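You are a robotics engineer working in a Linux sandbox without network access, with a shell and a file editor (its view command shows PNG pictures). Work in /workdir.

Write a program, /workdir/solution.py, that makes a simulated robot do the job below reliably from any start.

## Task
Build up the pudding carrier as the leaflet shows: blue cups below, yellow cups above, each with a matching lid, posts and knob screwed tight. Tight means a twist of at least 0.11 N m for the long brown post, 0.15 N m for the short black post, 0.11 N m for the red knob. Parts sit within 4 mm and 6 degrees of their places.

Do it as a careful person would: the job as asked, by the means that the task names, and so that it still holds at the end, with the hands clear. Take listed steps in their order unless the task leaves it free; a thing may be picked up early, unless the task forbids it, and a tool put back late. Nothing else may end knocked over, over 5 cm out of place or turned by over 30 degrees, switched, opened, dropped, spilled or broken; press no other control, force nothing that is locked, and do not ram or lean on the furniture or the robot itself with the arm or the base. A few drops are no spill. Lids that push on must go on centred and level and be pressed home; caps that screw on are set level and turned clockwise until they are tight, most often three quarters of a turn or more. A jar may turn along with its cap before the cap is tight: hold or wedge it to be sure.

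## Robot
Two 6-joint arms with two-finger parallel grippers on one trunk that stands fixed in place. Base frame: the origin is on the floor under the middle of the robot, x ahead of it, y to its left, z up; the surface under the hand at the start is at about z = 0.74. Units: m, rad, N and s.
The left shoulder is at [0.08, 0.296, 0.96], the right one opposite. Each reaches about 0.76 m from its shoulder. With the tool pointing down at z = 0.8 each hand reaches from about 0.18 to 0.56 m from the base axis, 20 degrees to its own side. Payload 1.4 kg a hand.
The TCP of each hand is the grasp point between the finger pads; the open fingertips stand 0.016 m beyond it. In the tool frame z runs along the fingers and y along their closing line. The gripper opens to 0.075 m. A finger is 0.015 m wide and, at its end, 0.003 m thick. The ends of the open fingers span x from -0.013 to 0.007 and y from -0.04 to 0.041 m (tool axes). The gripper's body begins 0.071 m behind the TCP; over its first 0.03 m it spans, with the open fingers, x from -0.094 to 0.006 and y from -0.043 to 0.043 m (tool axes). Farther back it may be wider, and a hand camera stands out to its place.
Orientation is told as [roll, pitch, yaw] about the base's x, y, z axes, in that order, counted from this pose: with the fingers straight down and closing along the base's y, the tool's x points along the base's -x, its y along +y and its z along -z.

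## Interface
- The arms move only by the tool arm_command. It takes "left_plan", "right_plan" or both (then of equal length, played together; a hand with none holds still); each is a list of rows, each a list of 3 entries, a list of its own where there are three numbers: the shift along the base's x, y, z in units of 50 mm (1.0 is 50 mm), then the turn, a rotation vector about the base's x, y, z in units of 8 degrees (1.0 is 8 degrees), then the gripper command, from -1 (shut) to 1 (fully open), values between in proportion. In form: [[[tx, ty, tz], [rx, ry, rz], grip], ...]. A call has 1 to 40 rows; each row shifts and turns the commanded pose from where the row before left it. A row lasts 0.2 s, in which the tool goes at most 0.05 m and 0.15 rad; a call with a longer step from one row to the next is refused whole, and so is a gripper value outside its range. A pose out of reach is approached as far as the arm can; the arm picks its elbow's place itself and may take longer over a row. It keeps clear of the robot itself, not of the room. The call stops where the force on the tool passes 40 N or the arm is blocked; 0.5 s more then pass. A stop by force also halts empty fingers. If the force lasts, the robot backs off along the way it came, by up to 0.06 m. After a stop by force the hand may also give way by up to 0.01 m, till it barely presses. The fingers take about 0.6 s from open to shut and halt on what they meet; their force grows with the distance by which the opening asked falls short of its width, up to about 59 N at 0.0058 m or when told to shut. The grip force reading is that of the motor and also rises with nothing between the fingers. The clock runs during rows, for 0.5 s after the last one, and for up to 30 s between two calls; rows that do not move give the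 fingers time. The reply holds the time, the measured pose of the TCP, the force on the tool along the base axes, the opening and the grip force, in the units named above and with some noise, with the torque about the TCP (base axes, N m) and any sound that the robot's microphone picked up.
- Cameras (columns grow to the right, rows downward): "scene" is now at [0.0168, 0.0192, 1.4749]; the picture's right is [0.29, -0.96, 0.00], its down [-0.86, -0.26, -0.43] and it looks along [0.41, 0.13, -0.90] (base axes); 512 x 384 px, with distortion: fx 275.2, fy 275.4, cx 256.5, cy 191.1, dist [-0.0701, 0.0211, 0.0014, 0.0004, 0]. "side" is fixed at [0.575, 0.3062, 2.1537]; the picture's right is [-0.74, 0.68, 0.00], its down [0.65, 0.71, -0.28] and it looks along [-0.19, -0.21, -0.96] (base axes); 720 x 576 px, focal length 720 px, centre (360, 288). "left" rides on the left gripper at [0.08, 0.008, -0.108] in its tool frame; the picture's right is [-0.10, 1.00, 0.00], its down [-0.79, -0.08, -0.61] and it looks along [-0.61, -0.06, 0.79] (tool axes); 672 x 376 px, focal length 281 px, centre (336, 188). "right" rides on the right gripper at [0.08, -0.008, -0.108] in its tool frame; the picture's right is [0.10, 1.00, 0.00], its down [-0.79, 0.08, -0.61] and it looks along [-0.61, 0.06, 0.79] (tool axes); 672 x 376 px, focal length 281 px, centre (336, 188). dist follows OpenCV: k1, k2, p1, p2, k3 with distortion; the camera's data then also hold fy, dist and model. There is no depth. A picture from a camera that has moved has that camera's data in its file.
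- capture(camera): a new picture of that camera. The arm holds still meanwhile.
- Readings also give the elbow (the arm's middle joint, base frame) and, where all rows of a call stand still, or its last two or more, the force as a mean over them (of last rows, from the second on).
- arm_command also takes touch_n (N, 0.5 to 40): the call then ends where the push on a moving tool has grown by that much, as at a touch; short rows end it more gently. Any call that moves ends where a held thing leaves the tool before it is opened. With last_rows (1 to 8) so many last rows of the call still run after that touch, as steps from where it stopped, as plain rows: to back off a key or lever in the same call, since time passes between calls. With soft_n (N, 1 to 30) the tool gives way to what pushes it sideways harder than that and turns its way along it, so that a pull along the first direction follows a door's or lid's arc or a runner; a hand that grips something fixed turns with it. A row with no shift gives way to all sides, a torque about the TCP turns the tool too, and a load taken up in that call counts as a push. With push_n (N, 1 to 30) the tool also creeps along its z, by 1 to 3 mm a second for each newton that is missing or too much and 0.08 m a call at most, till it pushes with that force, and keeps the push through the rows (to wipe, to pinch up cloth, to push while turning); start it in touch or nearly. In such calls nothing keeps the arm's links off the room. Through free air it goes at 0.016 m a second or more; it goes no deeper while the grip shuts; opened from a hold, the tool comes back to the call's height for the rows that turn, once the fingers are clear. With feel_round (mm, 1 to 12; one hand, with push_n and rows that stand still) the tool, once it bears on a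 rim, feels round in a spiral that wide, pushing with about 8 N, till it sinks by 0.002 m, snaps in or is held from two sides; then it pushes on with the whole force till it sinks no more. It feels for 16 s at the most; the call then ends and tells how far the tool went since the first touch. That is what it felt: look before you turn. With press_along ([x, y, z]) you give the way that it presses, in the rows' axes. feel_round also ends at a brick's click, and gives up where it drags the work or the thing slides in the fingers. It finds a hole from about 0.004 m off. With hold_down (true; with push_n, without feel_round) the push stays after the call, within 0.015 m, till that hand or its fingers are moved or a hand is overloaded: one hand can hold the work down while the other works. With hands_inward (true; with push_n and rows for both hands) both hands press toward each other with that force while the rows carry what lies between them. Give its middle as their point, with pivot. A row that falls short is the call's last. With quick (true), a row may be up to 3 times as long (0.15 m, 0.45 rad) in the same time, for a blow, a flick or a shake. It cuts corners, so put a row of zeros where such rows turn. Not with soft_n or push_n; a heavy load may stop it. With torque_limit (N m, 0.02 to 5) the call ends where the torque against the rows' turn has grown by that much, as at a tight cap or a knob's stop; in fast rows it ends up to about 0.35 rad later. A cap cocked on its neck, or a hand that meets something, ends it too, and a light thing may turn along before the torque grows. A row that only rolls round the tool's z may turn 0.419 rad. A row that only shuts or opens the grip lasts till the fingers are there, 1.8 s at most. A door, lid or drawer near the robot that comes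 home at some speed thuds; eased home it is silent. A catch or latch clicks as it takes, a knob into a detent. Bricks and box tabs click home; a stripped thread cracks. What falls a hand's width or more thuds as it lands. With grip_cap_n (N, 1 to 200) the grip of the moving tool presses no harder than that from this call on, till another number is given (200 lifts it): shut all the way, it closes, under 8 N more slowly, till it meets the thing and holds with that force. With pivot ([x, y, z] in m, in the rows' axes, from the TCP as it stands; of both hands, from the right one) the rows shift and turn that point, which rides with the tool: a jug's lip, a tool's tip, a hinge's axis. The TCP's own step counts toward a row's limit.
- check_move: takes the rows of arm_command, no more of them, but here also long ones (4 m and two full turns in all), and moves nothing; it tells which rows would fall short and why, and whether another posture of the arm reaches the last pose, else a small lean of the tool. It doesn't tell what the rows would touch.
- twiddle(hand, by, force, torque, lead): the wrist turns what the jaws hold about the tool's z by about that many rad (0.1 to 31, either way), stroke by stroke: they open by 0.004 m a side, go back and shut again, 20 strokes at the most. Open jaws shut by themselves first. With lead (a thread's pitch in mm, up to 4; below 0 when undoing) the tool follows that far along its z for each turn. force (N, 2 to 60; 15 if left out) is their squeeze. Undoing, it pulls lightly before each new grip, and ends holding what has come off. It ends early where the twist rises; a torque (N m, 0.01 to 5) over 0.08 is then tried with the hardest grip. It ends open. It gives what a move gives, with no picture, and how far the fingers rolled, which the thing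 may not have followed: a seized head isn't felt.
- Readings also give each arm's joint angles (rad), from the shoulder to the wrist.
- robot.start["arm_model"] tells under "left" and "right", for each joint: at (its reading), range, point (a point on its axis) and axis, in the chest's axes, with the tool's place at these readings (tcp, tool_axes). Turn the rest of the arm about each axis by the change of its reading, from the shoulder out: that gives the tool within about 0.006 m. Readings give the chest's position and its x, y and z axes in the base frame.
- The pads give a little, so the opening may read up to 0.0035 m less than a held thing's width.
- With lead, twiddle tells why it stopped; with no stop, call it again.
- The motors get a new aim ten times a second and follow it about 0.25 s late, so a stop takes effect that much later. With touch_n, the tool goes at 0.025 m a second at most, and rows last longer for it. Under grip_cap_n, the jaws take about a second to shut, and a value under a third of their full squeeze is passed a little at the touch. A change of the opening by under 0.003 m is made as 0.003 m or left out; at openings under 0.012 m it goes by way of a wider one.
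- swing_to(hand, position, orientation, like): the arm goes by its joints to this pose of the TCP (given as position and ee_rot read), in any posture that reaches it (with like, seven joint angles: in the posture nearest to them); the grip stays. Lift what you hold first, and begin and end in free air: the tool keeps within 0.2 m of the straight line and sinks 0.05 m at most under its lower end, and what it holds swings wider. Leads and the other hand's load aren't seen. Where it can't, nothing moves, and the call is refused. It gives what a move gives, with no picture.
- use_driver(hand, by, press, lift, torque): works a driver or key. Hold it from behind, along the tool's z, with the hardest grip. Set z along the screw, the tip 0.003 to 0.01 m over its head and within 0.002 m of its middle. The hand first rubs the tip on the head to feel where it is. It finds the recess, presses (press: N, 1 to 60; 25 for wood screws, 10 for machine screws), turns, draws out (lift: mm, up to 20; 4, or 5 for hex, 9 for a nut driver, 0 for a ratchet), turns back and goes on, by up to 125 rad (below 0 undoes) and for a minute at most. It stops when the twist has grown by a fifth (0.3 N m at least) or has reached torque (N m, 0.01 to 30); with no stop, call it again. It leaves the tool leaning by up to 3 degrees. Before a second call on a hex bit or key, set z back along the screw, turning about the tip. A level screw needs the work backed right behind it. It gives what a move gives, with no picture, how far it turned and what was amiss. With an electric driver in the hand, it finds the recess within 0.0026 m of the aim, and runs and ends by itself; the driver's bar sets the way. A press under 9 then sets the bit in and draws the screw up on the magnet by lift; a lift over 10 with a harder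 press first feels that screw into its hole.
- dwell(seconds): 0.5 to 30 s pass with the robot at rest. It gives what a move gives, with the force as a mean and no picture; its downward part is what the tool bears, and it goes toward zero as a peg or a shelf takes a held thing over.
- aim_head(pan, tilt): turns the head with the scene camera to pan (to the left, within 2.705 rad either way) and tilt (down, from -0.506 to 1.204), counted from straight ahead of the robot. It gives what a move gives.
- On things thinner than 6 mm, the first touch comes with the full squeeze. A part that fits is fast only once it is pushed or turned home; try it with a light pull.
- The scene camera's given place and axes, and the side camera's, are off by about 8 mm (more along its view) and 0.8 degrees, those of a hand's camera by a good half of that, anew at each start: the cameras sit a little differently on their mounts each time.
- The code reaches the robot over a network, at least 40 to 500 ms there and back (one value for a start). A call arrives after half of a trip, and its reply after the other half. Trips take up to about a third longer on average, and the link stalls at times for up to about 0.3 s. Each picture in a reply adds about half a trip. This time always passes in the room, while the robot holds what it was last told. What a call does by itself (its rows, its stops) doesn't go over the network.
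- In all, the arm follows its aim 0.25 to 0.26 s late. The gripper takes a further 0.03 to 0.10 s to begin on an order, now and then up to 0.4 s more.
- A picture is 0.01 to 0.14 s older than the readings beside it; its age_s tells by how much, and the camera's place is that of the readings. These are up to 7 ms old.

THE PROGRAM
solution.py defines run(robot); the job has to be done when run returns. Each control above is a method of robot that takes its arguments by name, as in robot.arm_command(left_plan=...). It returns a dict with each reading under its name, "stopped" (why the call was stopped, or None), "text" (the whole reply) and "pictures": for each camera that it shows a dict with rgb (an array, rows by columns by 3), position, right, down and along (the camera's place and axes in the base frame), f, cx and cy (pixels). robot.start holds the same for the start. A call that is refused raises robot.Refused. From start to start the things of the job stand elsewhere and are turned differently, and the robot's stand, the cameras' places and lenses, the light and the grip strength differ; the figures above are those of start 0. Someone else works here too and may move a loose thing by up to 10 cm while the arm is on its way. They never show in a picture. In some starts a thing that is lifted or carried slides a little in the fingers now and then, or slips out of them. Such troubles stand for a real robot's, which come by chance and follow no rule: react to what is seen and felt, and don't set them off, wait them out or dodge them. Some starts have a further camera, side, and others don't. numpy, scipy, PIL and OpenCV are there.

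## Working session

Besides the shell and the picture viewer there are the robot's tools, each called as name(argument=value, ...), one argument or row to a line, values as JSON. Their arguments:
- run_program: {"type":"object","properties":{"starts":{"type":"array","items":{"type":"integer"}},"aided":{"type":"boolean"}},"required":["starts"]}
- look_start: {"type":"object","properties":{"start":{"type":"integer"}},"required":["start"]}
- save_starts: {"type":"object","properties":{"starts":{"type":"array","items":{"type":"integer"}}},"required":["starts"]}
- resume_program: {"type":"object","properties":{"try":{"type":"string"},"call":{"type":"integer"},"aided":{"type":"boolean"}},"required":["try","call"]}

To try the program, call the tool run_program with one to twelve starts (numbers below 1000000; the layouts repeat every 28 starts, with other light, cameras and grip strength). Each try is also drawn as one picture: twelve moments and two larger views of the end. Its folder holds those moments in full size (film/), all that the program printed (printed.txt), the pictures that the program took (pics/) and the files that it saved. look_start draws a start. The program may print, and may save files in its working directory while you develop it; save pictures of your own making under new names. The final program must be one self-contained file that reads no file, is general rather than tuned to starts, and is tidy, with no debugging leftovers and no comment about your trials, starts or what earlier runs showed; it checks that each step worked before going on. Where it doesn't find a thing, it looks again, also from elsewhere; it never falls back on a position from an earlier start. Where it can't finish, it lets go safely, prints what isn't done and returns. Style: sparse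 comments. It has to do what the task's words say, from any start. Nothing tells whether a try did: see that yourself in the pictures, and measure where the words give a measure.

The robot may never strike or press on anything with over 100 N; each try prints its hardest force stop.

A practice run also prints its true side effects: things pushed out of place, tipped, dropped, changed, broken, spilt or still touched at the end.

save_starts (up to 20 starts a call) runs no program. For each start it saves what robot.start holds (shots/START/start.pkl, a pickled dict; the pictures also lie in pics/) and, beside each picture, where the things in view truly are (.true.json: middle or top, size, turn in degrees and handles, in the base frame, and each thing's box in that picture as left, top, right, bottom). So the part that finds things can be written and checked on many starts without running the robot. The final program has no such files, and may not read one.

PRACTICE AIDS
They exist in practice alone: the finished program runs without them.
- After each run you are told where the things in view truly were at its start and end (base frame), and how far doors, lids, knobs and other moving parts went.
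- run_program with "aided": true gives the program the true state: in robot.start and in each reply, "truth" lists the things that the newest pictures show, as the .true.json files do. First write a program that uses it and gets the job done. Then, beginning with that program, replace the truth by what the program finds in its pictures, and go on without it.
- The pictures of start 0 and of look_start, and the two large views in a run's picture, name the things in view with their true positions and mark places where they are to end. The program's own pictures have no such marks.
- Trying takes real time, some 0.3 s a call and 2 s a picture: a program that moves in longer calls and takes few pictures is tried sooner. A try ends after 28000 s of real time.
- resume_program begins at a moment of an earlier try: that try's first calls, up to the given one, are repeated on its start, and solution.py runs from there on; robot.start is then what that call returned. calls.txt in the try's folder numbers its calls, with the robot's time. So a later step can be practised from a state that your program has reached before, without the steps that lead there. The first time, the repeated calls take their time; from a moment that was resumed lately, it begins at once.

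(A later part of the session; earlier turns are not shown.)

```bash
cd /workdir; cat src/plan.py
```

```text
from move import *

TURNS = np.arange(24) * 15 * DEGREE
SLANTS = np.arange(-150, 161, 10) * DEGREE
# Where the middle of the held band lies on the pad (tool x, z), and what such a shallow grip costs.
PAD_SPOTS = np.array([(-2, 0, 1), (-1, 0, 6), (0.5, 0, 10), (3.5, 0, 11), (1.5, 0, 12.5)]) / 1000
PAD_COSTS = np.array([0, 0.15, 0.5, 0.8, 0.9])
PLAY, STAND_OFF, LIFT = 0.009, 0.055, 0.035
REGRASP_COST, AWKWARD_COST = 4.0, 2.5
PAPER_CELL, PAPER_CORNER = 0.005, np.array([0.0, -0.8])


def shortage(value, least, plenty):
    """A cost that is 0 from plenty on, 1 at least and endless below."""
    return np.where(value < least, np.inf, np.clip((plenty - value) / (plenty - least), 0, 1) ** 2)


def opening_for(width, play=PLAY):
    return np.minimum(width + 2 * play, MAX_OPENING)


def hand_centres(width):
    return HAND_BALLS[:, :3] + HAND_BALLS[:, 4:] * np.reshape(width, np.shape(width) + (1, 1)) / 2 * [0, 1, 0]


def finger_room(shape, holds, width, opening):
    """The least gap between a thing and the hand that comes up to it and nearly shuts on it."""
    stages = (holds, width + 0.006), (holds, opening), (backed(holds, 0.012), opening)
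    return np.min([(shape.distance(hand_centres(w) @ T[:, :3, :3].swapaxes(1, 2) + T[:, None, :3, 3]) - HAND_BALLS[:, 3]).min(1) for T, w in stages], 0)


class Grips:
    """Ways to hold a kind of thing: tool poses in its frame, by class and by turn about its axis."""

    def __init__(self, poses, widths, openings, costs):
        self.poses, self.widths, self.openings, self.costs = map(np.array, (poses, widths, openings, costs))

    @classmethod
    def usual(cls, kind):
        low, high, width = kind.bands[0]
        rows = []
        for slant in SLANTS:
            found = 0
            for spot, cost in zip(PAD_SPOTS, PAD_COSTS):
                T = tool_pose((0, 0, (low + high) / 2), TURNS, slant) @ pose(None, -spot)
                fits = finger_room(kind.shape, T, width, opening_for(width)) > 0.001
                if fits.any() and found < 3:
                    found += fits.all()
                    rows.append((T, width, opening_for(width), np.where(fits, cost + 0.5 * (slant < -0.05), np.inf)))
        return cls(*zip(*rows))


class Leg:
    """One carry: a hand takes a thing by the tool pose hold in the thing's frame and leaves it in the pose end."""

    def __init__(self, cost, hand=None, grips=None, index=None, end=None):
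        self.cost, self.hand, self.end = cost, hand, end
        if np.isfinite(cost):
            self.hold, self.width, self.opening = grips.poses[index], grips.widths[index[0]], grips.openings[index[0]]

    def __lt__(self, other):
        return self.cost < other.cost

    def __bool__(self):
        return bool(np.isfinite(self.cost))

    @classmethod
    def best(cls, kind, grips, taking, leaving, end=None, rest=0.0):
        """The cheapest leg, from each hand's costs of taking and of leaving; it may be left turned as its symmetry allows."""
        legs, turns = [], kind.folds or len(TURNS)
        for hand, cost in taking.items():
            cost = cost + np.tile(leaving[hand].reshape(len(cost), turns, -1).min(1), turns)
            legs.append(cls(cost.min() + rest, hand, grips, np.unravel_index(cost.argmin(), cost.shape), end))
        return min(legs)


class Planner:
    def __init__(self, world):
        self.world, self.paper, self.home, self.imagined = world, np.ones((2, 2)), None, None
        self.grips = {name: Grips.usual(kind) for name, kind in KINDS.items() if len(kind.bands)}
        self.skins = {name: kind.shape.skin(0.007 if kind.folds else 0.005) for name, kind in KINDS.items()}
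        self.parked = {hand: ik(hand, tool_pose((0.26, 0.36 * side, 1.01)))[0] for hand, side in SIDE.items()}

    @property
    def base(self):
        """Where the base stood at first."""
        if self.home is not None:
            return self.home
        return self.world.of("base")[0].pose[:3, 3] if self.world.of("base") else np.array([0.46, 0, BOARD])

    def board(self):
        return np.array([(-0.181, -0.381, -0.05), (0.141, 0.381, 0)]) + (*self.base[:2], BOARD)

    def map_paper(self, view):
        """Maps the leaflets that stand behind the board, from a picture taken from above."""
        x, y = np.mgrid[0:1.2:PAPER_CELL, PAPER_CORNER[1]:0.8:PAPER_CELL]
        X = apply(inv(view.camera.pose), np.stack([x, y, TABLE + 0 * x], -1))
        white = view.planes[WHITE] * (view.cover > 8)
        for thing in self.world.things:
            self.world.explain(view, thing, seen := np.ones(white.shape, bool))
            white = white * seen
        uv = view.lens.pixels(X)
        paper = (sample(white, uv) > 0.5) & view.lens.inside(uv) & (x > self.board()[1, 0] + 0.015)
        paper = cv2.morphologyEx(cv2.morphologyEx(paper.astype(np.uint8), cv2.MORPH_OPEN, np.ones((3, 3))), cv2.MORPH_CLOSE, np.ones((15, 15)))
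        self.paper = cv2.distanceTransform(1 - paper, cv2.DIST_L2, 5) * PAPER_CELL

    def balls(self, hand, q, width):
        arm = self.world.arms[hand]
        T, (links, radii) = arm.tools(q), link_balls(hand, q + arm.error)
        fingers = hand_centres(width) @ T[..., :3, :3].swapaxes(-1, -2) + T[..., None, :3, 3]
        return np.concatenate([fingers, apply(arm.placement, links)], -2), np.r_[HAND_BALLS[:, 3], radii], T

    @property
    def obstacles(self):
        return [t for t in self.imagined or self.world.things if not t.held]

    @contextlib.contextmanager
    def imagining(self, things):
        before, self.imagined = self.imagined, things or self.imagined
        try:
            yield
        finally:
            self.imagined = before

    def held_by(self, hand):
        return next((t for t in self.world.things if t.parent is self.world.arms[hand]), None)

    def room_distance(self, X, skip=()):
        """The distance from points to the furniture and to the things that aren't in a hand."""
        cell = np.clip((X[..., :2] - PAPER_CORNER) / PAPER_CELL, 0, np.array(self.paper.shape) - 1).astype(int)
        d = np.minimum.reduce([X[..., 2] - TABLE, box_distance(X, *self.board()), self.base[1] + 0.6 - X[..., 1],
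                               self.paper[cell[..., 0], cell[..., 1]] - 0.012 + np.maximum(X[..., 2] - 1.1, 0)])
        for thing in self.obstacles:
            if thing not in skip:
                near = ((X - thing.middle) ** 2).sum(-1) < (thing.shape.reach + 0.07) ** 2
                d[near] = np.minimum(d[near], thing.shape.distance(apply(inv(thing.pose), X[near])))
        return d

    def clearance(self, hand, q, width, skip=(), loaded=False, alone=False):
        """The least gap round an arm at readings q (n, 6); alone takes the other arm as parked."""
        X, radii, T = self.balls(hand, q, width)
        own = np.arange(len(radii)) < len(HAND_BALLS)
        held = self.held_by(hand) if loaded else None
        if held:
            skin = apply(held.T, self.skins[held.kind.name])
            X, radii, own = np.concatenate([X, apply(T, skin)], 1), np.r_[radii, np.zeros(len(skin))], np.r_[own, np.ones(len(skin), bool)]
        gap = np.minimum(self.room_distance(X, skip), box_distance(X, STAND[0], STAND[-1]) - 0.004) - radii
        column = np.array([0.06, 0.3 * SIDE[hand], 0.95])
        gap[:, own] = np.minimum(gap[:, own], np.linalg.norm(X[:, own] - column, axis=-1) - 0.1 - radii[own])
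        other = other_than(hand)
        arm = self.world.arms[other]
        Y, sizes, _ = self.balls(other, self.parked[other] if alone else arm.q, arm.width)
        Y, sizes = Y[sizes > 0.004], sizes[sizes > 0.004] + 0.012
        if self.held_by(other) and not alone:
            skin = apply(self.held_by(other).pose, self.skins[self.held_by(other).kind.name][::3])
            Y, sizes = np.r_[Y, skin], np.r_[sizes, np.full(len(skin), 0.005)]
        near = box_distance(X, Y.min(0), Y.max(0)) < 0.14
        if near.any():
            gap[near] = np.minimum(gap[near], (cdist(X[near], Y) - sizes).min(1) - np.broadcast_to(radii, near.shape)[near])
        return gap.min(1)

    def ease(self, hand, T):
        """Readings for tool poses and the cost of their nearness to the arm's limits."""
        q, room = self.world.arms[hand].joints(T)
        return q, 1.5 * shortage(room, 0.03, 0.25) + 2 * shortage(bend_of(q), 0.2, 0.7)

    def raised(self, hand, q, height):
        """Readings that have the hand that much higher, drawn in toward the shoulder as far as it has to be."""
        arm = self.world.arms[hand]
        return drawn_in(arm.joints(shifted(arm.tools(q), height * UP))[0], np.minimum(bend_of(q) + 2 * height, 0.5))

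    def lifting(self, hand, height):
        """The path that takes a hand straight up, as nearly as it can."""
        return within_limits([self.raised(hand, self.world.arms[hand].q, z) for z in np.linspace(0, height, 8)], 0.02)

    def grip_costs(self, hand, thing, T, grips):
        """The cost of each class and turn of grip on a thing at the pose T, for taking it or leaving it there."""
        tools = T @ grips.poses
        (q, ease), (near, _), (far, far_ease) = (self.ease(hand, backed(tools, d)) for d in (0, 0.02, STAND_OFF))
        above = self.raised(hand, q, LIFT)
        cost = ease + 0.3 * far_ease + 0.5 * shortage(room_of(above), 0.03, 0.25) + 0.6 * (1 + tools[..., 2, 2]) + grips.costs / 2
        shut, wide = (np.broadcast_to(w[:, None], cost.shape) for w in (grips.widths, grips.openings))
        for at, widths, least, plenty in ((q, wide, 0.0012, 0.006), (q, shut, 0.0012, 0.005), (near, wide, 0.003, 0.012),
                                          (far, wide, 0.006, 0.02), (above, shut, 0.003, 0.015)):
            ok = np.isfinite(cost)
            if ok.any():
                cost[ok] += shortage(self.clearance(hand, at[ok], widths[ok], [thing], alone=True), least, plenty)
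        return cost

    def awkward_grip(self, hand, thing, band):
        """Searches freely for a grip on a thing that none of the usual ones reaches; gives its cost and the grip."""
        arm, (low, high, width) = self.world.arms[hand], band
        lower, upper = np.array([(low, -np.pi, -np.pi, -0.15, -0.006, 0, 0.004, -1), (high, np.pi, np.pi, 0.15, 0.004, 0.0125, PLAY, 1)])
        random = np.random.default_rng(self.world.clock)
        X, best = random.uniform(lower, upper, (30000, 8)), (np.inf, None)
        for scale in (0.1, 0.06, 0.04, 0.025, 0.015, 0):
            height, turn, slant, skew, x, z, play, bias = X.T
            x, opening = np.maximum(x, 0.9 * z - 0.0115), opening_for(width, play)
            holds = tool_pose(np.outer(height, UP), turn, slant) @ pose(rot(2, skew)) @ pose(None, -np.c_[x, bias * (play - 0.004), z])
            q, room = arm.joints(thing.pose @ holds)
            far, far_room = arm.joints(backed(thing.pose @ holds, STAND_OFF))
            lack = np.maximum(0.05 - np.minimum(room, far_room), 0) + np.maximum(0.2 - bend_of(q), 0) / 10 + np.maximum(arm.tools(q)[:, 2, 2] + 0.35, 0)
            keep = np.argsort(lack)[:1000]
            X, holds, q, far, opening, lack = (a[keep] for a in (X, holds, q, far, opening, lack[:]))
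            gaps = [self.clearance(hand, at, w, [thing], alone=True) - least for at, w, least in (
                (q, opening, 0), (far, opening, 0.005), (self.raised(hand, q, LIFT), opening, 0.003))]
            gap = np.min([*gaps, finger_room(thing.shape, holds, width, opening) - 0.001], 0)
            cost = (100 * lack + 600 * np.maximum(0.002 - gap, 0) + 100 * np.maximum(0.005 - gaps[0], 0) + 3 * np.maximum(0.45 - bend_of(q), 0)
                    + 20 * X[:, 3] ** 2 + (X[:, 5] / 0.012) ** 2 + 120 * (PLAY - X[:, 6]) + 0.3 * X[:, 7] ** 2)
            order = np.argsort(cost)[:30]
            k = order[0]
            if lack[k] < 0.003 and gap[k] > -0.002 and cost[k] < best[0]:
                best = cost[k], Grips([pose(rot(2, TURNS)) @ holds[k]], [width], [opening[k]], [0 * TURNS])
            self.why = np.r_[X[k, :4] * (1000, 57.3, 57.3, 57.3), X[k, 4:7] * 1000, X[k, 7]], cost[k], lack[k], bend_of(q[k]), np.array([g[k] for g in gaps] + [gap[k]]) * 1000, 180 - tilt_of(thing.pose @ holds[k]) / DEGREE  #dev
            X = np.repeat(X[order], 25, 0)
            X = np.clip(X + scale * (upper - lower) * (2, 0.25, 0.25, 2, 2, 2, 2, 2) * random.normal(size=X.shape), lower - (0, 9, 9, 0, 0, 0, 0, 0), upper + (0, 9, 9, 0, 0, 0, 0, 0))
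        return best

    def spots(self, thing):
        """Free places on the board to put a thing down for a new grip."""
        low, high = self.board()
        X = np.mgrid[max(low[0] + 0.04, 0.27):high[0] - 0.04:0.01, low[1] + 0.05:high[1] - 0.05:0.01].reshape(2, -1).T
        others = [t for t in self.obstacles if t is not thing]
        free = np.min([cdist(X, apply(t.pose, self.skins[t.kind.name][::5])[:, :2]).min(1) for t in others], 0)
        value, out = np.minimum(free, 0.085) - 0.12 * np.maximum(X[:, 0] - 0.4, 0), []
        for y in (0.22, 0, -0.22):
            best = (value - 0.12 * np.abs(X[:, 1] - y)).argmax()
            if free[best] > thing.shape.radius + 0.012 and not any(np.linalg.norm(X[best] - p) < 0.05 for p in out):
                out.append(X[best])
        return out

    def resting_poses(self, thing):
        shape, out = thing.shape, []
        for spot, lean in itertools.product(self.spots(thing), thing.kind.leans):
            for yaw in np.arange(8 if lean else 1) * np.pi / 4:
                R = rot(2, yaw) @ rot(1, lean)
                T = pose(R, np.r_[spot - (R @ shape.middle)[:2], BOARD - shape.lowest(lean)])
                if self.room_distance(apply(T, self.skins[thing.kind.name]) + 0.008 * UP, [thing]).min() > 0.007:
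                    out.append(T)
        return out

    def tables(self, thing, T, grips=None, hands=SIDE):
        return {hand: self.grip_costs(hand, thing, T, grips or self.grips[thing.kind.name]) for hand in hands}

    def taking_cost(self, thing):
        return min(cost.min() for cost in self.tables(thing, thing.pose).values())

    def route(self, thing, goal, later=None):
        """The first leg of the cheapest way to bring a thing to its goal, by new grips if need be.
        With later, the things as they will stand when its turn comes, it is only put aside till then."""
        kind, grips, taking = thing.kind, self.grips[thing.kind.name], self.tables(thing, thing.pose)
        with self.imagining(later):
            arriving = self.tables(thing, goal)
            best = Leg(np.inf) if later else Leg.best(kind, grips, taking, arriving, goal)
            stops = self.resting_poses(thing) if best.cost > REGRASP_COST + 2 else []
            tables = [self.tables(thing, T) for T in stops]
        if not stops:
            return best
        tolls = np.array([REGRASP_COST + (tilt_of(T) > 0.1) for T in stops])
        hops = np.array([[Leg.best(kind, grips, a, b).cost for b in tables] for a in tables])
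        rest = tolls + [Leg.best(kind, grips, a, arriving).cost for a in tables]
        for _ in range(2):
            rest = np.minimum(rest, tolls + (hops + rest).min(1))
        best = min(best, *(Leg.best(kind, grips, taking, *way) for way in zip(tables, stops, rest)))
        if min(cost.min() for cost in taking.values()) > AWKWARD_COST + 1 or not best:
            for hand, band in itertools.product(SIDE, kind.bands):
                cost, odd = self.awkward_grip(hand, thing, band)
                if odd:
                    taking = {hand: np.where(TURNS == 0, cost + AWKWARD_COST, np.inf)[None]}
                    best = min(best, *(Leg.best(kind, odd, taking, self.tables(thing, T, odd, [hand]), T, more) for T, more in zip(stops, rest)))
        return best

    def leaving(self, hand, thing, goal, hover, bonus=None):
        """The best turn of a held thing's goal pose, for setting it down from hover above and drawing back."""
        arm = self.world.arms[hand]
        count = thing.kind.folds or 72
        goals = goal @ pose(rot(2, np.arange(count) * 2 * np.pi / count))
        tools = goals @ inv(thing.T)
        cost = np.zeros(count)
        wide = opening_for(arm.width)
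        for T, width, least, plenty in ((tools, wide, 0.0005, 0.008), (tools, arm.width, 0.0005, 0.008),
                                        (shifted(tools, hover * UP), arm.width, 0.003, 0.015), (backed(tools, 0.04), wide, 0.003, 0.015)):
            q, ease = self.ease(hand, T)
            cost += ease / 2 + shortage(self.clearance(hand, q, width, [thing], alone=True), least, plenty)
        cost += 0.3 * np.abs(q[:, 4:]).sum(1) - (0 if bonus is None else bonus(tools))
        return goals[cost.argmin()] if np.isfinite(cost.min()) else None

    def strokes(self, thing, height, width, hands=SIDE):
        """The best way to turn an upright thing: a hand, a tool pose and how far it may swing clockwise from there."""
        angles, best = np.arange(72) * -5 * DEGREE, (0,)
        middle = apply(thing.pose, (0, 0, height))
        for hand, slant in itertools.product(hands, np.arange(0, 56, 5) * DEGREE):
            T = swung(tool_pose(middle, 0, slant) @ pose(None, -PAD_SPOTS[1]), middle, angles)
            q, room = self.world.arms[hand].joints(T)
            ok = (room > 0.1) & (q[:, 2] - ELBOW_BEND > 0.4)
            if ok.any():
                ok[ok] = self.clearance(hand, q[ok], width + 0.014, [thing], alone=True) > 0.008
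            for first in np.flatnonzero(ok & ~np.roll(ok, 1)):
                span = min(np.roll(ok, -first).argmin() - 1, 30) * 5 * DEGREE
                start = first + (np.roll(ok, -first).argmin() - 1 - round(span / DEGREE / 5)) // 2
                best = max(best, (span - 1.5 * slant, hand, T[start % 72], span), key=lambda way: way[0])
        return best[1:]

    def shortfall(self, hand, path, width):
        """How far a path falls short of keeping 2 cm from everything, or of gaining on the gaps at its ends."""
        T = fk(hand, path)
        gone = np.r_[0, np.cumsum(np.linalg.norm(np.diff(T[:, :3, 3], axis=0), axis=1) + 0.1 * np.abs(np.diff(path, axis=0)).max(1))]
        gap = self.clearance(hand, path, width, loaded=True)
        wanted, needed = (np.minimum(most, np.minimum(gap[0] + gain * gone, gap[-1] + gain * (gone[-1] - gone)) - 0.002)
                          for most, gain in ((0.02, 0.15), (0.008, 0.03)))
        return max((wanted - gap).max(), 0) if (gap >= needed).all() else np.inf

    def joined(self, hand, a, b, level):
        """Readings from a to b, along the tool's straight line if level asks for it and the arm can."""
        arm = self.world.arms[hand]
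        A, B = arm.tools(a), arm.tools(b)
        count = int(np.linalg.norm((B - A)[:3, 3]) / 0.012 + np.abs(b - a).max() / 0.08) + 2
        if level:
            q, room = arm.joints(line(A, B, count))
            if room.min() > min(room[0], room[-1], 0.04) - 0.01 and np.abs(np.diff(q, axis=0)).max() < 0.2:
                return q
        return np.linspace(a, b, count)

    def transit(self, hand, goal, width):
        """Paths, to be played one after the other, that bring the arm to the readings goal; or None."""
        arm = self.world.arms[hand]
        start, heights = arm.q, (arm.tool[2, 3], arm.tools(goal)[2, 3])
        ways = [[]]
        for level in max(heights) + np.array([0.0, 0.03, 0.06, 0.1, 0.15, 0.2]):
            ways.append([self.raised(hand, q, level - z) for q, z in zip((start, goal), heights) if level - z > 0.005])
        back = arm.joints(backed(arm.tool, 0.05))
        spare = np.random.default_rng(self.world.clock).normal(0, 0.3, (30, 6)) + (start + goal + self.parked[hand]) / 3
        for first in ([], [back[0]] if back[1] > 0.02 else []):
            ways += [first + [self.raised(hand, (first or [start])[0], 0.06), via, self.raised(hand, goal, 0.08)]
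                     for via in np.clip([self.parked[hand], *spare], Q_LOW + 0.3, Q_HIGH - 0.1)]
        best, least = None, np.inf
        for count, vias in enumerate(ways):
            stops = [start, *(within_limits(via, 0.08) for via in vias), goal]
            paths = [self.joined(hand, a, b, True) for a, b in zip(stops, stops[1:])]
            short = self.shortfall(hand, np.concatenate(paths), width)
            if short < least - 0.001:
                best, least = paths, short
            if least <= 0.001 * max(count - 6, 0):
                break
        return best

    def viewpoints(self, hand, point, distances, dislike=None, skip=()):
        """Readings from which the hand's camera has a clear view of a point, best first; dislike rates the lines of sight."""
        arm = self.world.arms[hand]
        yaw, tilt, far = box(TURNS, np.arange(-20, 75, 10) * DEGREE, distances).T
        T = tool_pose((0, 0, 0), yaw, tilt)
        sight = T[:, :3, :3] @ (-np.sin(0.37), 0, np.cos(0.37))
        T = shifted(T, point - sight * far[:, None] - T[:, :3, :3] @ arm.camera.T[:3, 3])
        q, cost = self.ease(hand, T)
        cost = cost + 0.3 * np.abs(q - arm.q).sum(1) + 4 * far + (0 if dislike is None else dislike(sight))
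        order = [i for i in np.argsort(cost)[:250] if np.isfinite(cost[i])]
        if not order:
            return []
        q, cost, sight, far = q[order], cost[order], sight[order], far[order]
        cost += shortage(self.clearance(hand, q, MAX_OPENING, loaded=True), 0.015, 0.035)
        rays = point - sight[:, None] * (0.02 + np.linspace(0, 1, 14) * (far[:, None] - 0.02))[..., None]
        other = other_than(hand)
        Y, sizes, _ = self.balls(other, self.world.arms[other].q, self.world.arms[other].width)
        hidden = np.minimum((cdist(rays.reshape(-1, 3), Y) - sizes).min(1).reshape(rays.shape[:2]), self.room_distance(rays, skip))
        cost += 2 * shortage(np.minimum(hidden, box_distance(rays, STAND[0], STAND[-1])).min(1), 0.001, 0.012)
        return [q[i] for i in np.argsort(cost) if np.isfinite(cost[i])]
```

```bash
cd /workdir; cat src/move.py src/body.py src/parts.py
```

```text
from world import *

MAX_OPENING = 0.075
DEADBAND = np.array([3.6, 13.4, 6.9, 5.7, 5.4, 5.3]) / 1000
SCATTER = np.array([2, 4, 5, 4, 3, 3]) / 1000
JOINT_SETS = [np.flatnonzero(chosen) for chosen in itertools.product((0, 1), repeat=6) if any(chosen)]
BRISK, GENTLE, SLOW = (0.04, 0.135), (0.014, 0.06), (0.005, 0.03)


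class Setback(Exception):
    """A step went wrong; the job looks again and goes on from what it sees."""


class Drive:
    """Moves one arm. aim is where its motors pull to; friction holds each joint within DEADBAND of that."""

    def __init__(self, robot, world, hand):
        self.robot, self.world, self.hand, self.arm = robot, world, hand, world.arms[hand]
        self.aim, self.doubt, self.grip = read_joints(robot.start, hand), spread_of(0.003, 0.008), 1.0
        self.note(robot.start)

    def note(self, reply):
        self.reply, q = reply, read_joints(reply, self.hand)
        self.world.move_arm(self.hand, q, self.aim - q, reply[self.hand + "_grip_width"])

    def send(self, aims, rests=0, touching=False, expect=(), **options):
        """Plays a list of aims as rows; gives why it stopped, if it did, and one of the words in expect tells of it."""
        aims = [self.aim, *(within_limits(aim, 0.012) for aim in aims)]
        aims = np.array(aims + aims[-1:] * rests)
        T, rows = fk(self.hand, aims), []
        for step in np.round([offset(A, B) for A, B in zip(T, T[1:])], 7):
            parts = int(max(np.linalg.norm(step[:3]) / 0.049, np.linalg.norm(step[3:]) / 0.147)) + 1
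            rows += [[(step[:3] / 0.05 / parts).tolist(), (step[3:] / DEGREE / 8 / parts).tolist(), self.grip]] * parts
        for start in range(0, len(rows), 40):
            reply = self.robot.arm_command(**{self.hand + "_plan": rows[start:start + 40]}, **options)
            stopped = reply["stopped"] or next((key for key in reply if "out of reach" in key), None)
            if stopped:
                break
        q = read_joints(reply, self.hand)
        if stopped:
            self.aim, self.doubt = q, spread_of(0.003, 0.012)
        else:
            travel = np.abs(offset(T[0], T[-1]))
            self.aim = aims[-1]
            self.doubt = self.doubt + spread_of(0.0003 + 0.004 * travel[:3].max(), 0.0007 + 0.002 * travel[3:].max())
            if not touching:
                self.correct_aim(q, np.sign(self.aim - aims[max(len(aims) - rests - 4, 0)]))
        self.note(reply)
        other = self.world.arms[other_than(self.hand)]
        self.world.move_arm(other.hand, read_joints(reply, other.hand), other.lag, other.width)
        if stopped and not any(word in stopped for word in expect):
            raise Setback(f"the {self.hand} arm stopped: {stopped}")
        return stopped

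    def correct_aim(self, q, way):
        """The commanded pose is never told, but in free air a joint that has moved trails it by its friction."""
        moved = (q - self.arm.q) * way > 0.004
        miss, A = q + moved * way * DEADBAND - self.aim, np.linalg.inv(jacobian(self.hand, (q + self.aim) / 2))
        S = A @ self.doubt @ A.T + np.diag(np.where(moved, SCATTER, 2 * DEADBAND) ** 2)
        gain = self.doubt @ A.T @ np.linalg.inv(S)
        step, T = gain @ miss, fk(self.hand, self.aim)
        aim, room = ik(self.hand, pose(exp_rot(step[3:]) @ T[:3, :3], T[:3, 3] + step[:3]))
        if room > 0:
            self.aim, self.doubt = aim, self.doubt - gain @ A @ self.doubt
        self.robot.note("aim", miss=miss, moved=moved, step=step, nis=miss @ np.linalg.solve(S, miss))  #dev

    def aims(self, path, speed, lead):
        """Aims that take the joints along a path with an easy start and end, ahead of it by their friction."""
        T = fk(self.hand, path)
        steps = np.maximum(np.linalg.norm(np.diff(T[:, :3, 3], axis=0), axis=1) / speed[0],
                           np.linalg.norm(log_rot(T[1:, :3, :3] @ T[:-1, :3, :3].swapaxes(1, 2)), axis=1) / speed[1])
        done = np.r_[0, np.cumsum(steps + 1e-9)]
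        count = int(done[-1] + 1.5) + (done[-1] > 3)
        pace = np.minimum(1, np.minimum(np.arange(1, count + 1) / 2, np.arange(count, 0, -1) / 2.5))
        at = np.r_[0, np.cumsum(pace)] / pace.sum() * done[-1]
        qs, out = np.stack([np.interp(at, done, path[:, j]) for j in range(6)], 1), []
        for a, b in zip(qs, qs[1:]):
            lead = np.clip(lead + (b - a) / 0.002 * DEADBAND, -DEADBAND, DEADBAND)
            out.append(b + lead)
        return out

    def follow(self, *paths, speed=BRISK, **options):
        aims = [self.aim]
        for path in paths:
            aims += self.aims(path, speed, np.clip(aims[-1] - path[0], -DEADBAND, DEADBAND))
        return self.send(aims[1:], **options)

    def straight(self, T):
        """Readings along the tool's straight line to T, or None where the arm can't follow it."""
        q, room = self.arm.joints(line(self.arm.tool, T, 12))
        return q if room[1:].min() >= min(room[0], 0.005) else None

    def go(self, T, speed=GENTLE, **options):
        path = self.straight(T)
        if path is None:
            raise Setback(f"the {self.hand} arm can't reach that far")
        return self.follow(path, speed=speed, **options)

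    def home_in(self, T, point=(0, 0, 0), within=(0.0015, 0.0015, 0.0015), tries=4):
        """Nudges the arm till a point of the tool is where it would be with the tool at T; gives what is left."""
        last, scale = np.zeros(6), np.r_[within, 0.025, 0.025, 0.025]
        for attempt in range(tries + 1):
            here = apply(self.arm.tool, point)
            left = np.r_[apply(T, point) - here, offset(self.arm.tool, T)[3:]]
            if attempt == tries or np.linalg.norm((left / scale).reshape(2, 3), axis=1).max() < 1:
                return left[:3]
            if np.linalg.norm(left[:3]) > 0.008 or np.linalg.norm(left[3:]) > 0.05:
                self.go(T)
                continue
            J, before = (np.c_[np.cross(self.arm.axes, here - self.arm.points), self.arm.axes] / scale).T, self.arm.q
            step = self.surest_step(J, left / scale)
            way = np.sign(step)
            aim = np.where(way == 0, self.aim, before + step + way * DEADBAND * 0.9)
            stuck = (way == last) & (way != 0)
            self.send([np.where(stuck, way * np.maximum(way * aim, way * self.aim + np.maximum(np.abs(step), 0.002) * 0.8), aim)], expect=["reach"])
            self.robot.note("nudge", step=step, got=self.arm.q - before, lead=self.aim - self.arm.q, stuck=stuck, left=left[:3], q=before, within=within, after=apply(T, point) - apply(self.arm.tool, point))  #dev
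            last = way * (way * (self.arm.q - before) < 0.4 * np.abs(step))

    @staticmethod
    def surest_step(J, error):
        """Joints stick and slip, so each one that is moved adds scatter: the step uses as few as pay."""
        best, least = None, np.inf
        for joints in JOINT_SETS:
            A, step = J[:, joints], np.zeros(6)
            step[joints] = np.linalg.solve(A.T @ A + np.eye(len(joints)) / 0.04 ** 2, A.T @ error)
            cost = ((J @ step - error) ** 2).sum() + 0.5 * ((A * SCATTER[joints]) ** 2).sum() + (step ** 2).sum() / 0.04 ** 2
            if cost < least:
                best, least = step, cost
        return best

    @property
    def opening(self):
        return (self.grip + 1) / 2 * MAX_OPENING

    def set_grip(self, grip, rests, **options):
        self.grip, self.doubt = grip, self.doubt + spread_of([0, 0, 0.001], 0)
        self.send([], rests, touching=True, **options)

    def open(self, width):
        self.set_grip(float(np.clip(2 * width / MAX_OPENING - 1, -1, 1)), 1, expect=[""])

    def close(self, force):
        self.set_grip(-1.0, 2, grip_cap_n=force)
        return self.arm.width
from parts import *

# A finger in the tool frame (mm): z, the pad's back edge in x, the finger's thickness.
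FINGER = np.array([(16, -4, 2.4), (10, -9.9, 3.4), (2, -17.7, 4.6), (-6, -23.6, 5.8), (-10, -26.5, 6.4), (-18, -32.4, 9.3),
                   (-26, -38.3, 12.6), (-34, -44.2, 15.8), (-44, -60, 21), (-56, -98, 29)])
FINGER_FRONT, TOE = 7.0, 0.02
LINK_RADII = 0.05, 0.04, 0.042


def camera_mount(hand):
    s = SIDE[hand]
    return rigid([(-0.0975 * s, 0.9952, 0), (-0.7871, -0.0772 * s, -0.612), (-0.609, -0.0596 * s, 0.7909)],
                 (0.0798, 0.0077 * s, -0.1082 if s > 0 else -0.1071))


def finger_corners(rows, side):
    return np.array([(x, side * (TOE * (16 - z) + y), z) for z, back, thick in rows
                     for x, y in ((back, 0), (back, 0.7 * thick), (FINGER_FRONT, 0), (FINGER_FRONT, thick))]) / 1000


FINGER_BLOCKS = [(side, Block(finger_corners(FINGER[rows], side)))
                 for side in (-1, 1) for rows in ([0, 2, 4], [4, 7], [7, 8], [8, 9])]
HAND_BLOCKS = [Block(points / 1000) for points in (
    box((-100, 9), (-50, 50), (-88, -68)), box((-8, 9), (-50, 50), (-68, -53)), rod((-44, 0, -88), (-44, 0, -215), 31),
    box((-15, 75), (-10, 10), (-128, -116)), box((71, 101), (-22, 22), (-137, -106)))]


def hand_blocks(T, width):
    fingers = [(block, T @ pose(None, (0, side * width / 2, 0))) for side, block in FINGER_BLOCKS]
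    return fingers + [(block, T) for block in HAND_BLOCKS]


def finger_outline(width):
    """Points, tangents and inward directions along those edges of the fingers that their own camera sees."""
    z, back, thick = FINGER[:8].T
    lines = [(np.c_[back, 0 * z, z][:7], (1, 0, 0)), (np.c_[FINGER_FRONT + 0 * z, thick, z], (0, -1, 0)),
             (np.array([(5.5, 0.3, 16.1), (-2.5, 0, 16.1)]), (0, 0, -1))]
    out = []
    for side, (line, inward) in itertools.product((-1, 1), lines):
        line = (line / 1000 + np.outer(width / 2 + TOE * (0.016 - line[:, 2] / 1000), (0, 1, 0))) * (1, side, 1)
        for a, b in zip(line, line[1:]):
            out += [[a + (b - a) * t, unit(b - a), np.multiply(inward, (1, side, 1))] for t in (0.2, 0.4, 0.6, 0.8)]
    return np.swapaxes(out, 0, 1)


def hand_balls():
    """Rows of centre, radius and the finger that the ball moves with (0 for none), which fill the hand."""
    balls = []
    for z in (14.5, 9, 3, -4, -12, -21, -31, -42, -56):
        back, thick = (np.interp(-z, -FINGER[:, 0], FINGER[:, k]) for k in (1, 2))
        r = thick / 2 + 0.3
        for x in np.linspace(back + r, FINGER_FRONT - r, int((FINGER_FRONT - back) / max(7, 1.8 * r)) + 2):
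            balls += [(x, side * (TOE * (16 - z) + thick / 2), z, r, side) for side in (-1, 1)]
    balls += [(x, y, -69, 22, 0) for x in (-81, -57, -33, -10) for y in (-33, 0, 33)]
    balls += [(-44, 0, z, 34, 0) for z in (-105, -140, -175, -205)] + [(-84, 0, -97, 20, 0)]
    balls += [(x, 0, -122, 12, 0) for x in (5, 25, 45, 62)] + [(86, y, -121, 21, 0) for y in (-8, 8)]
    return np.array(balls) / (1000, 1000, 1000, 1000, 1)


HAND_BALLS = hand_balls()
LINK_STEPS = np.linspace(0, 1, 6)[:, None]


def link_ends(hand, q):
    points, axes, _ = chain(hand, q)
    return [points[..., k, :] for k in (1, 2, 3)] + [points[..., 4, :] + 0.03 * unit(points[..., 4, :] - points[..., 3, :])]


def link_balls(hand, q):
    ends = [p[..., None, :] for p in link_ends(hand, q)]
    centres = np.concatenate([a + (b - a) * LINK_STEPS for a, b in zip(ends, ends[1:])], -2)
    return centres, np.repeat(LINK_RADII, len(LINK_STEPS))


def gravity_torques(hand, q):
    points, axes, T = chain(hand, q)
    centres = np.r_[(points[1:4] + points[2:5]) / 2, [points[4] + 0.06 * T[:3, 2]]]
    weights = np.outer([1.4, 1.0, 0.5, 0.9], -9.81 * UP)
    carried = np.array([1, 2, 3, 5]) >= np.arange(6)[:, None]
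    return (np.einsum("jkc,jc->jk", np.cross(centres - points[:, None], weights), axes) * carried).sum(1)
from geo import *

TABLE, BOARD = 0.74, 0.754
RING_CENTRES = [53.9 * np.array([np.cos(a), np.sin(a)]) for a in np.radians([180, 60, -60])]


def turned(*runs):
    """A solid about the shape's axis, from runs of a paint followed by profile points."""
    return (0, 0), [(r, z, run[0]) for run in runs for r, z in run[1:]]


def rings(paint, z, height):
    return [(c, [(30.35, z, paint), (30.35, z + height, paint), (27.8, z + height, paint), (26, z, paint)]) for c in RING_CENTRES]


def cup(paint):
    return Shape(turned([paint, (0, 0), (22, 0), (24.7, 6), (27, 14), (27.4, 41), (26.7, 42), (24.7, 42), (24, 41)],
                        [PUDDING, (23.8, 33), (0, 33)]))


def lid(paint):
    return Shape(turned([paint, (0, 0), (18, 0), (22, 6), (27.4, 6), (27.4, 8.2), (5.7, 13), (5.7, 15.3), (7.9, 16.3), (7.9, 24.5), (6.4, 26), (0, 26)]))


BASE = Shape(turned([NOTHING, (0, 0), (80, 0)], [BLUE, (80, 10.4), (88.5, 10.4), (88.5, 13)], [WHITE, (86.8, 13)],
                    [STEEL, (3, 13), (3, 23), (1.5, 25), (0, 25)]), *rings(BLUE, 13, 6.5))
TIER = Shape(turned([YELLOW, (0, 0), (88, 0), (88, 3)], [WHITE, (87.6, 3), (13, 3), (13, 20)], [NOTHING, (3.5, 20), (3.5, 5), (0, 5)]),
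             *rings(YELLOW, 3, 6))
LONG_POST = Shape(turned([BROWN, (0, 0), (14, 0), (14, 5), (9, 11.7), (9, 46), (12.4, 50), (12.4, 72)], [STEEL, (3, 72), (3, 102), (1.5, 104), (0, 104)]))
SHORT_POST = Shape(turned([BLACK, (0, 0), (14, 0), (14, 5), (9, 12), (9, 38), (11, 42), (11, 64)], [STEEL, (3, 64), (3, 74), (1.5, 76), (0, 76)]))
KNOB = Shape(turned([RED, (0, 0), (12, 0), (12, 8), (17.6, 11.5), (17.7, 23), (16.3, 25.6), (0, 25.6)]))


class Kind:
    """leans: how its axis may lean (degrees) on a flat top; perches: how else it may be found, as across an edge;
    bands: (low, high, width) in mm where it may be held, the best first; force: how hard; folds: its symmetry, 0 if round."""

    def __init__(self, name, shape, paint, count, leans, perches, bands, force, folds=0):
        self.name, self.shape, self.paint, self.count, self.force, self.folds = name, shape, paint, count, force, folds
        self.leans, self.rests, self.bands = np.radians(leans), np.radians(leans + perches), np.array(bands) / 1000


KINDS = {kind.name: kind for kind in [
    Kind("base", BASE, WHITE, 1, [0], [], [], 0, 3),
    Kind("tier", TIER, WHITE, 1, [0], [], [(13, 17, 26)], 35, 3),
    Kind("long post", LONG_POST, BROWN, 1, [0, 91], [78, 104], [(55, 67, 25), (19, 39, 18)], 25),
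    Kind("short post", SHORT_POST, BLACK, 1, [0, 93], [80, 108], [(47, 59, 22), (19, 31, 18)], 25),
    Kind("knob", KNOB, RED, 1, [0, 63, 90], [180], [(14.5, 19.5, 35.5), (3, 5, 24)], 20),
    Kind("blue cup", cup(BLUE), BLUE, 3, [0, 88], [27, 180], [(20, 38, 55)], 30),
    Kind("yellow cup", cup(YELLOW), YELLOW, 3, [0, 88], [27, 180], [(20, 38, 55)], 30),
    Kind("blue lid", lid(BLUE), BLUE, 3, [0], [36, 145], [(19, 23, 16), (6.5, 7.5, 55)], 15),
    Kind("yellow lid", lid(YELLOW), YELLOW, 3, [0], [36, 145], [(19, 23, 16), (6.5, 7.5, 55)], 15)]}
```

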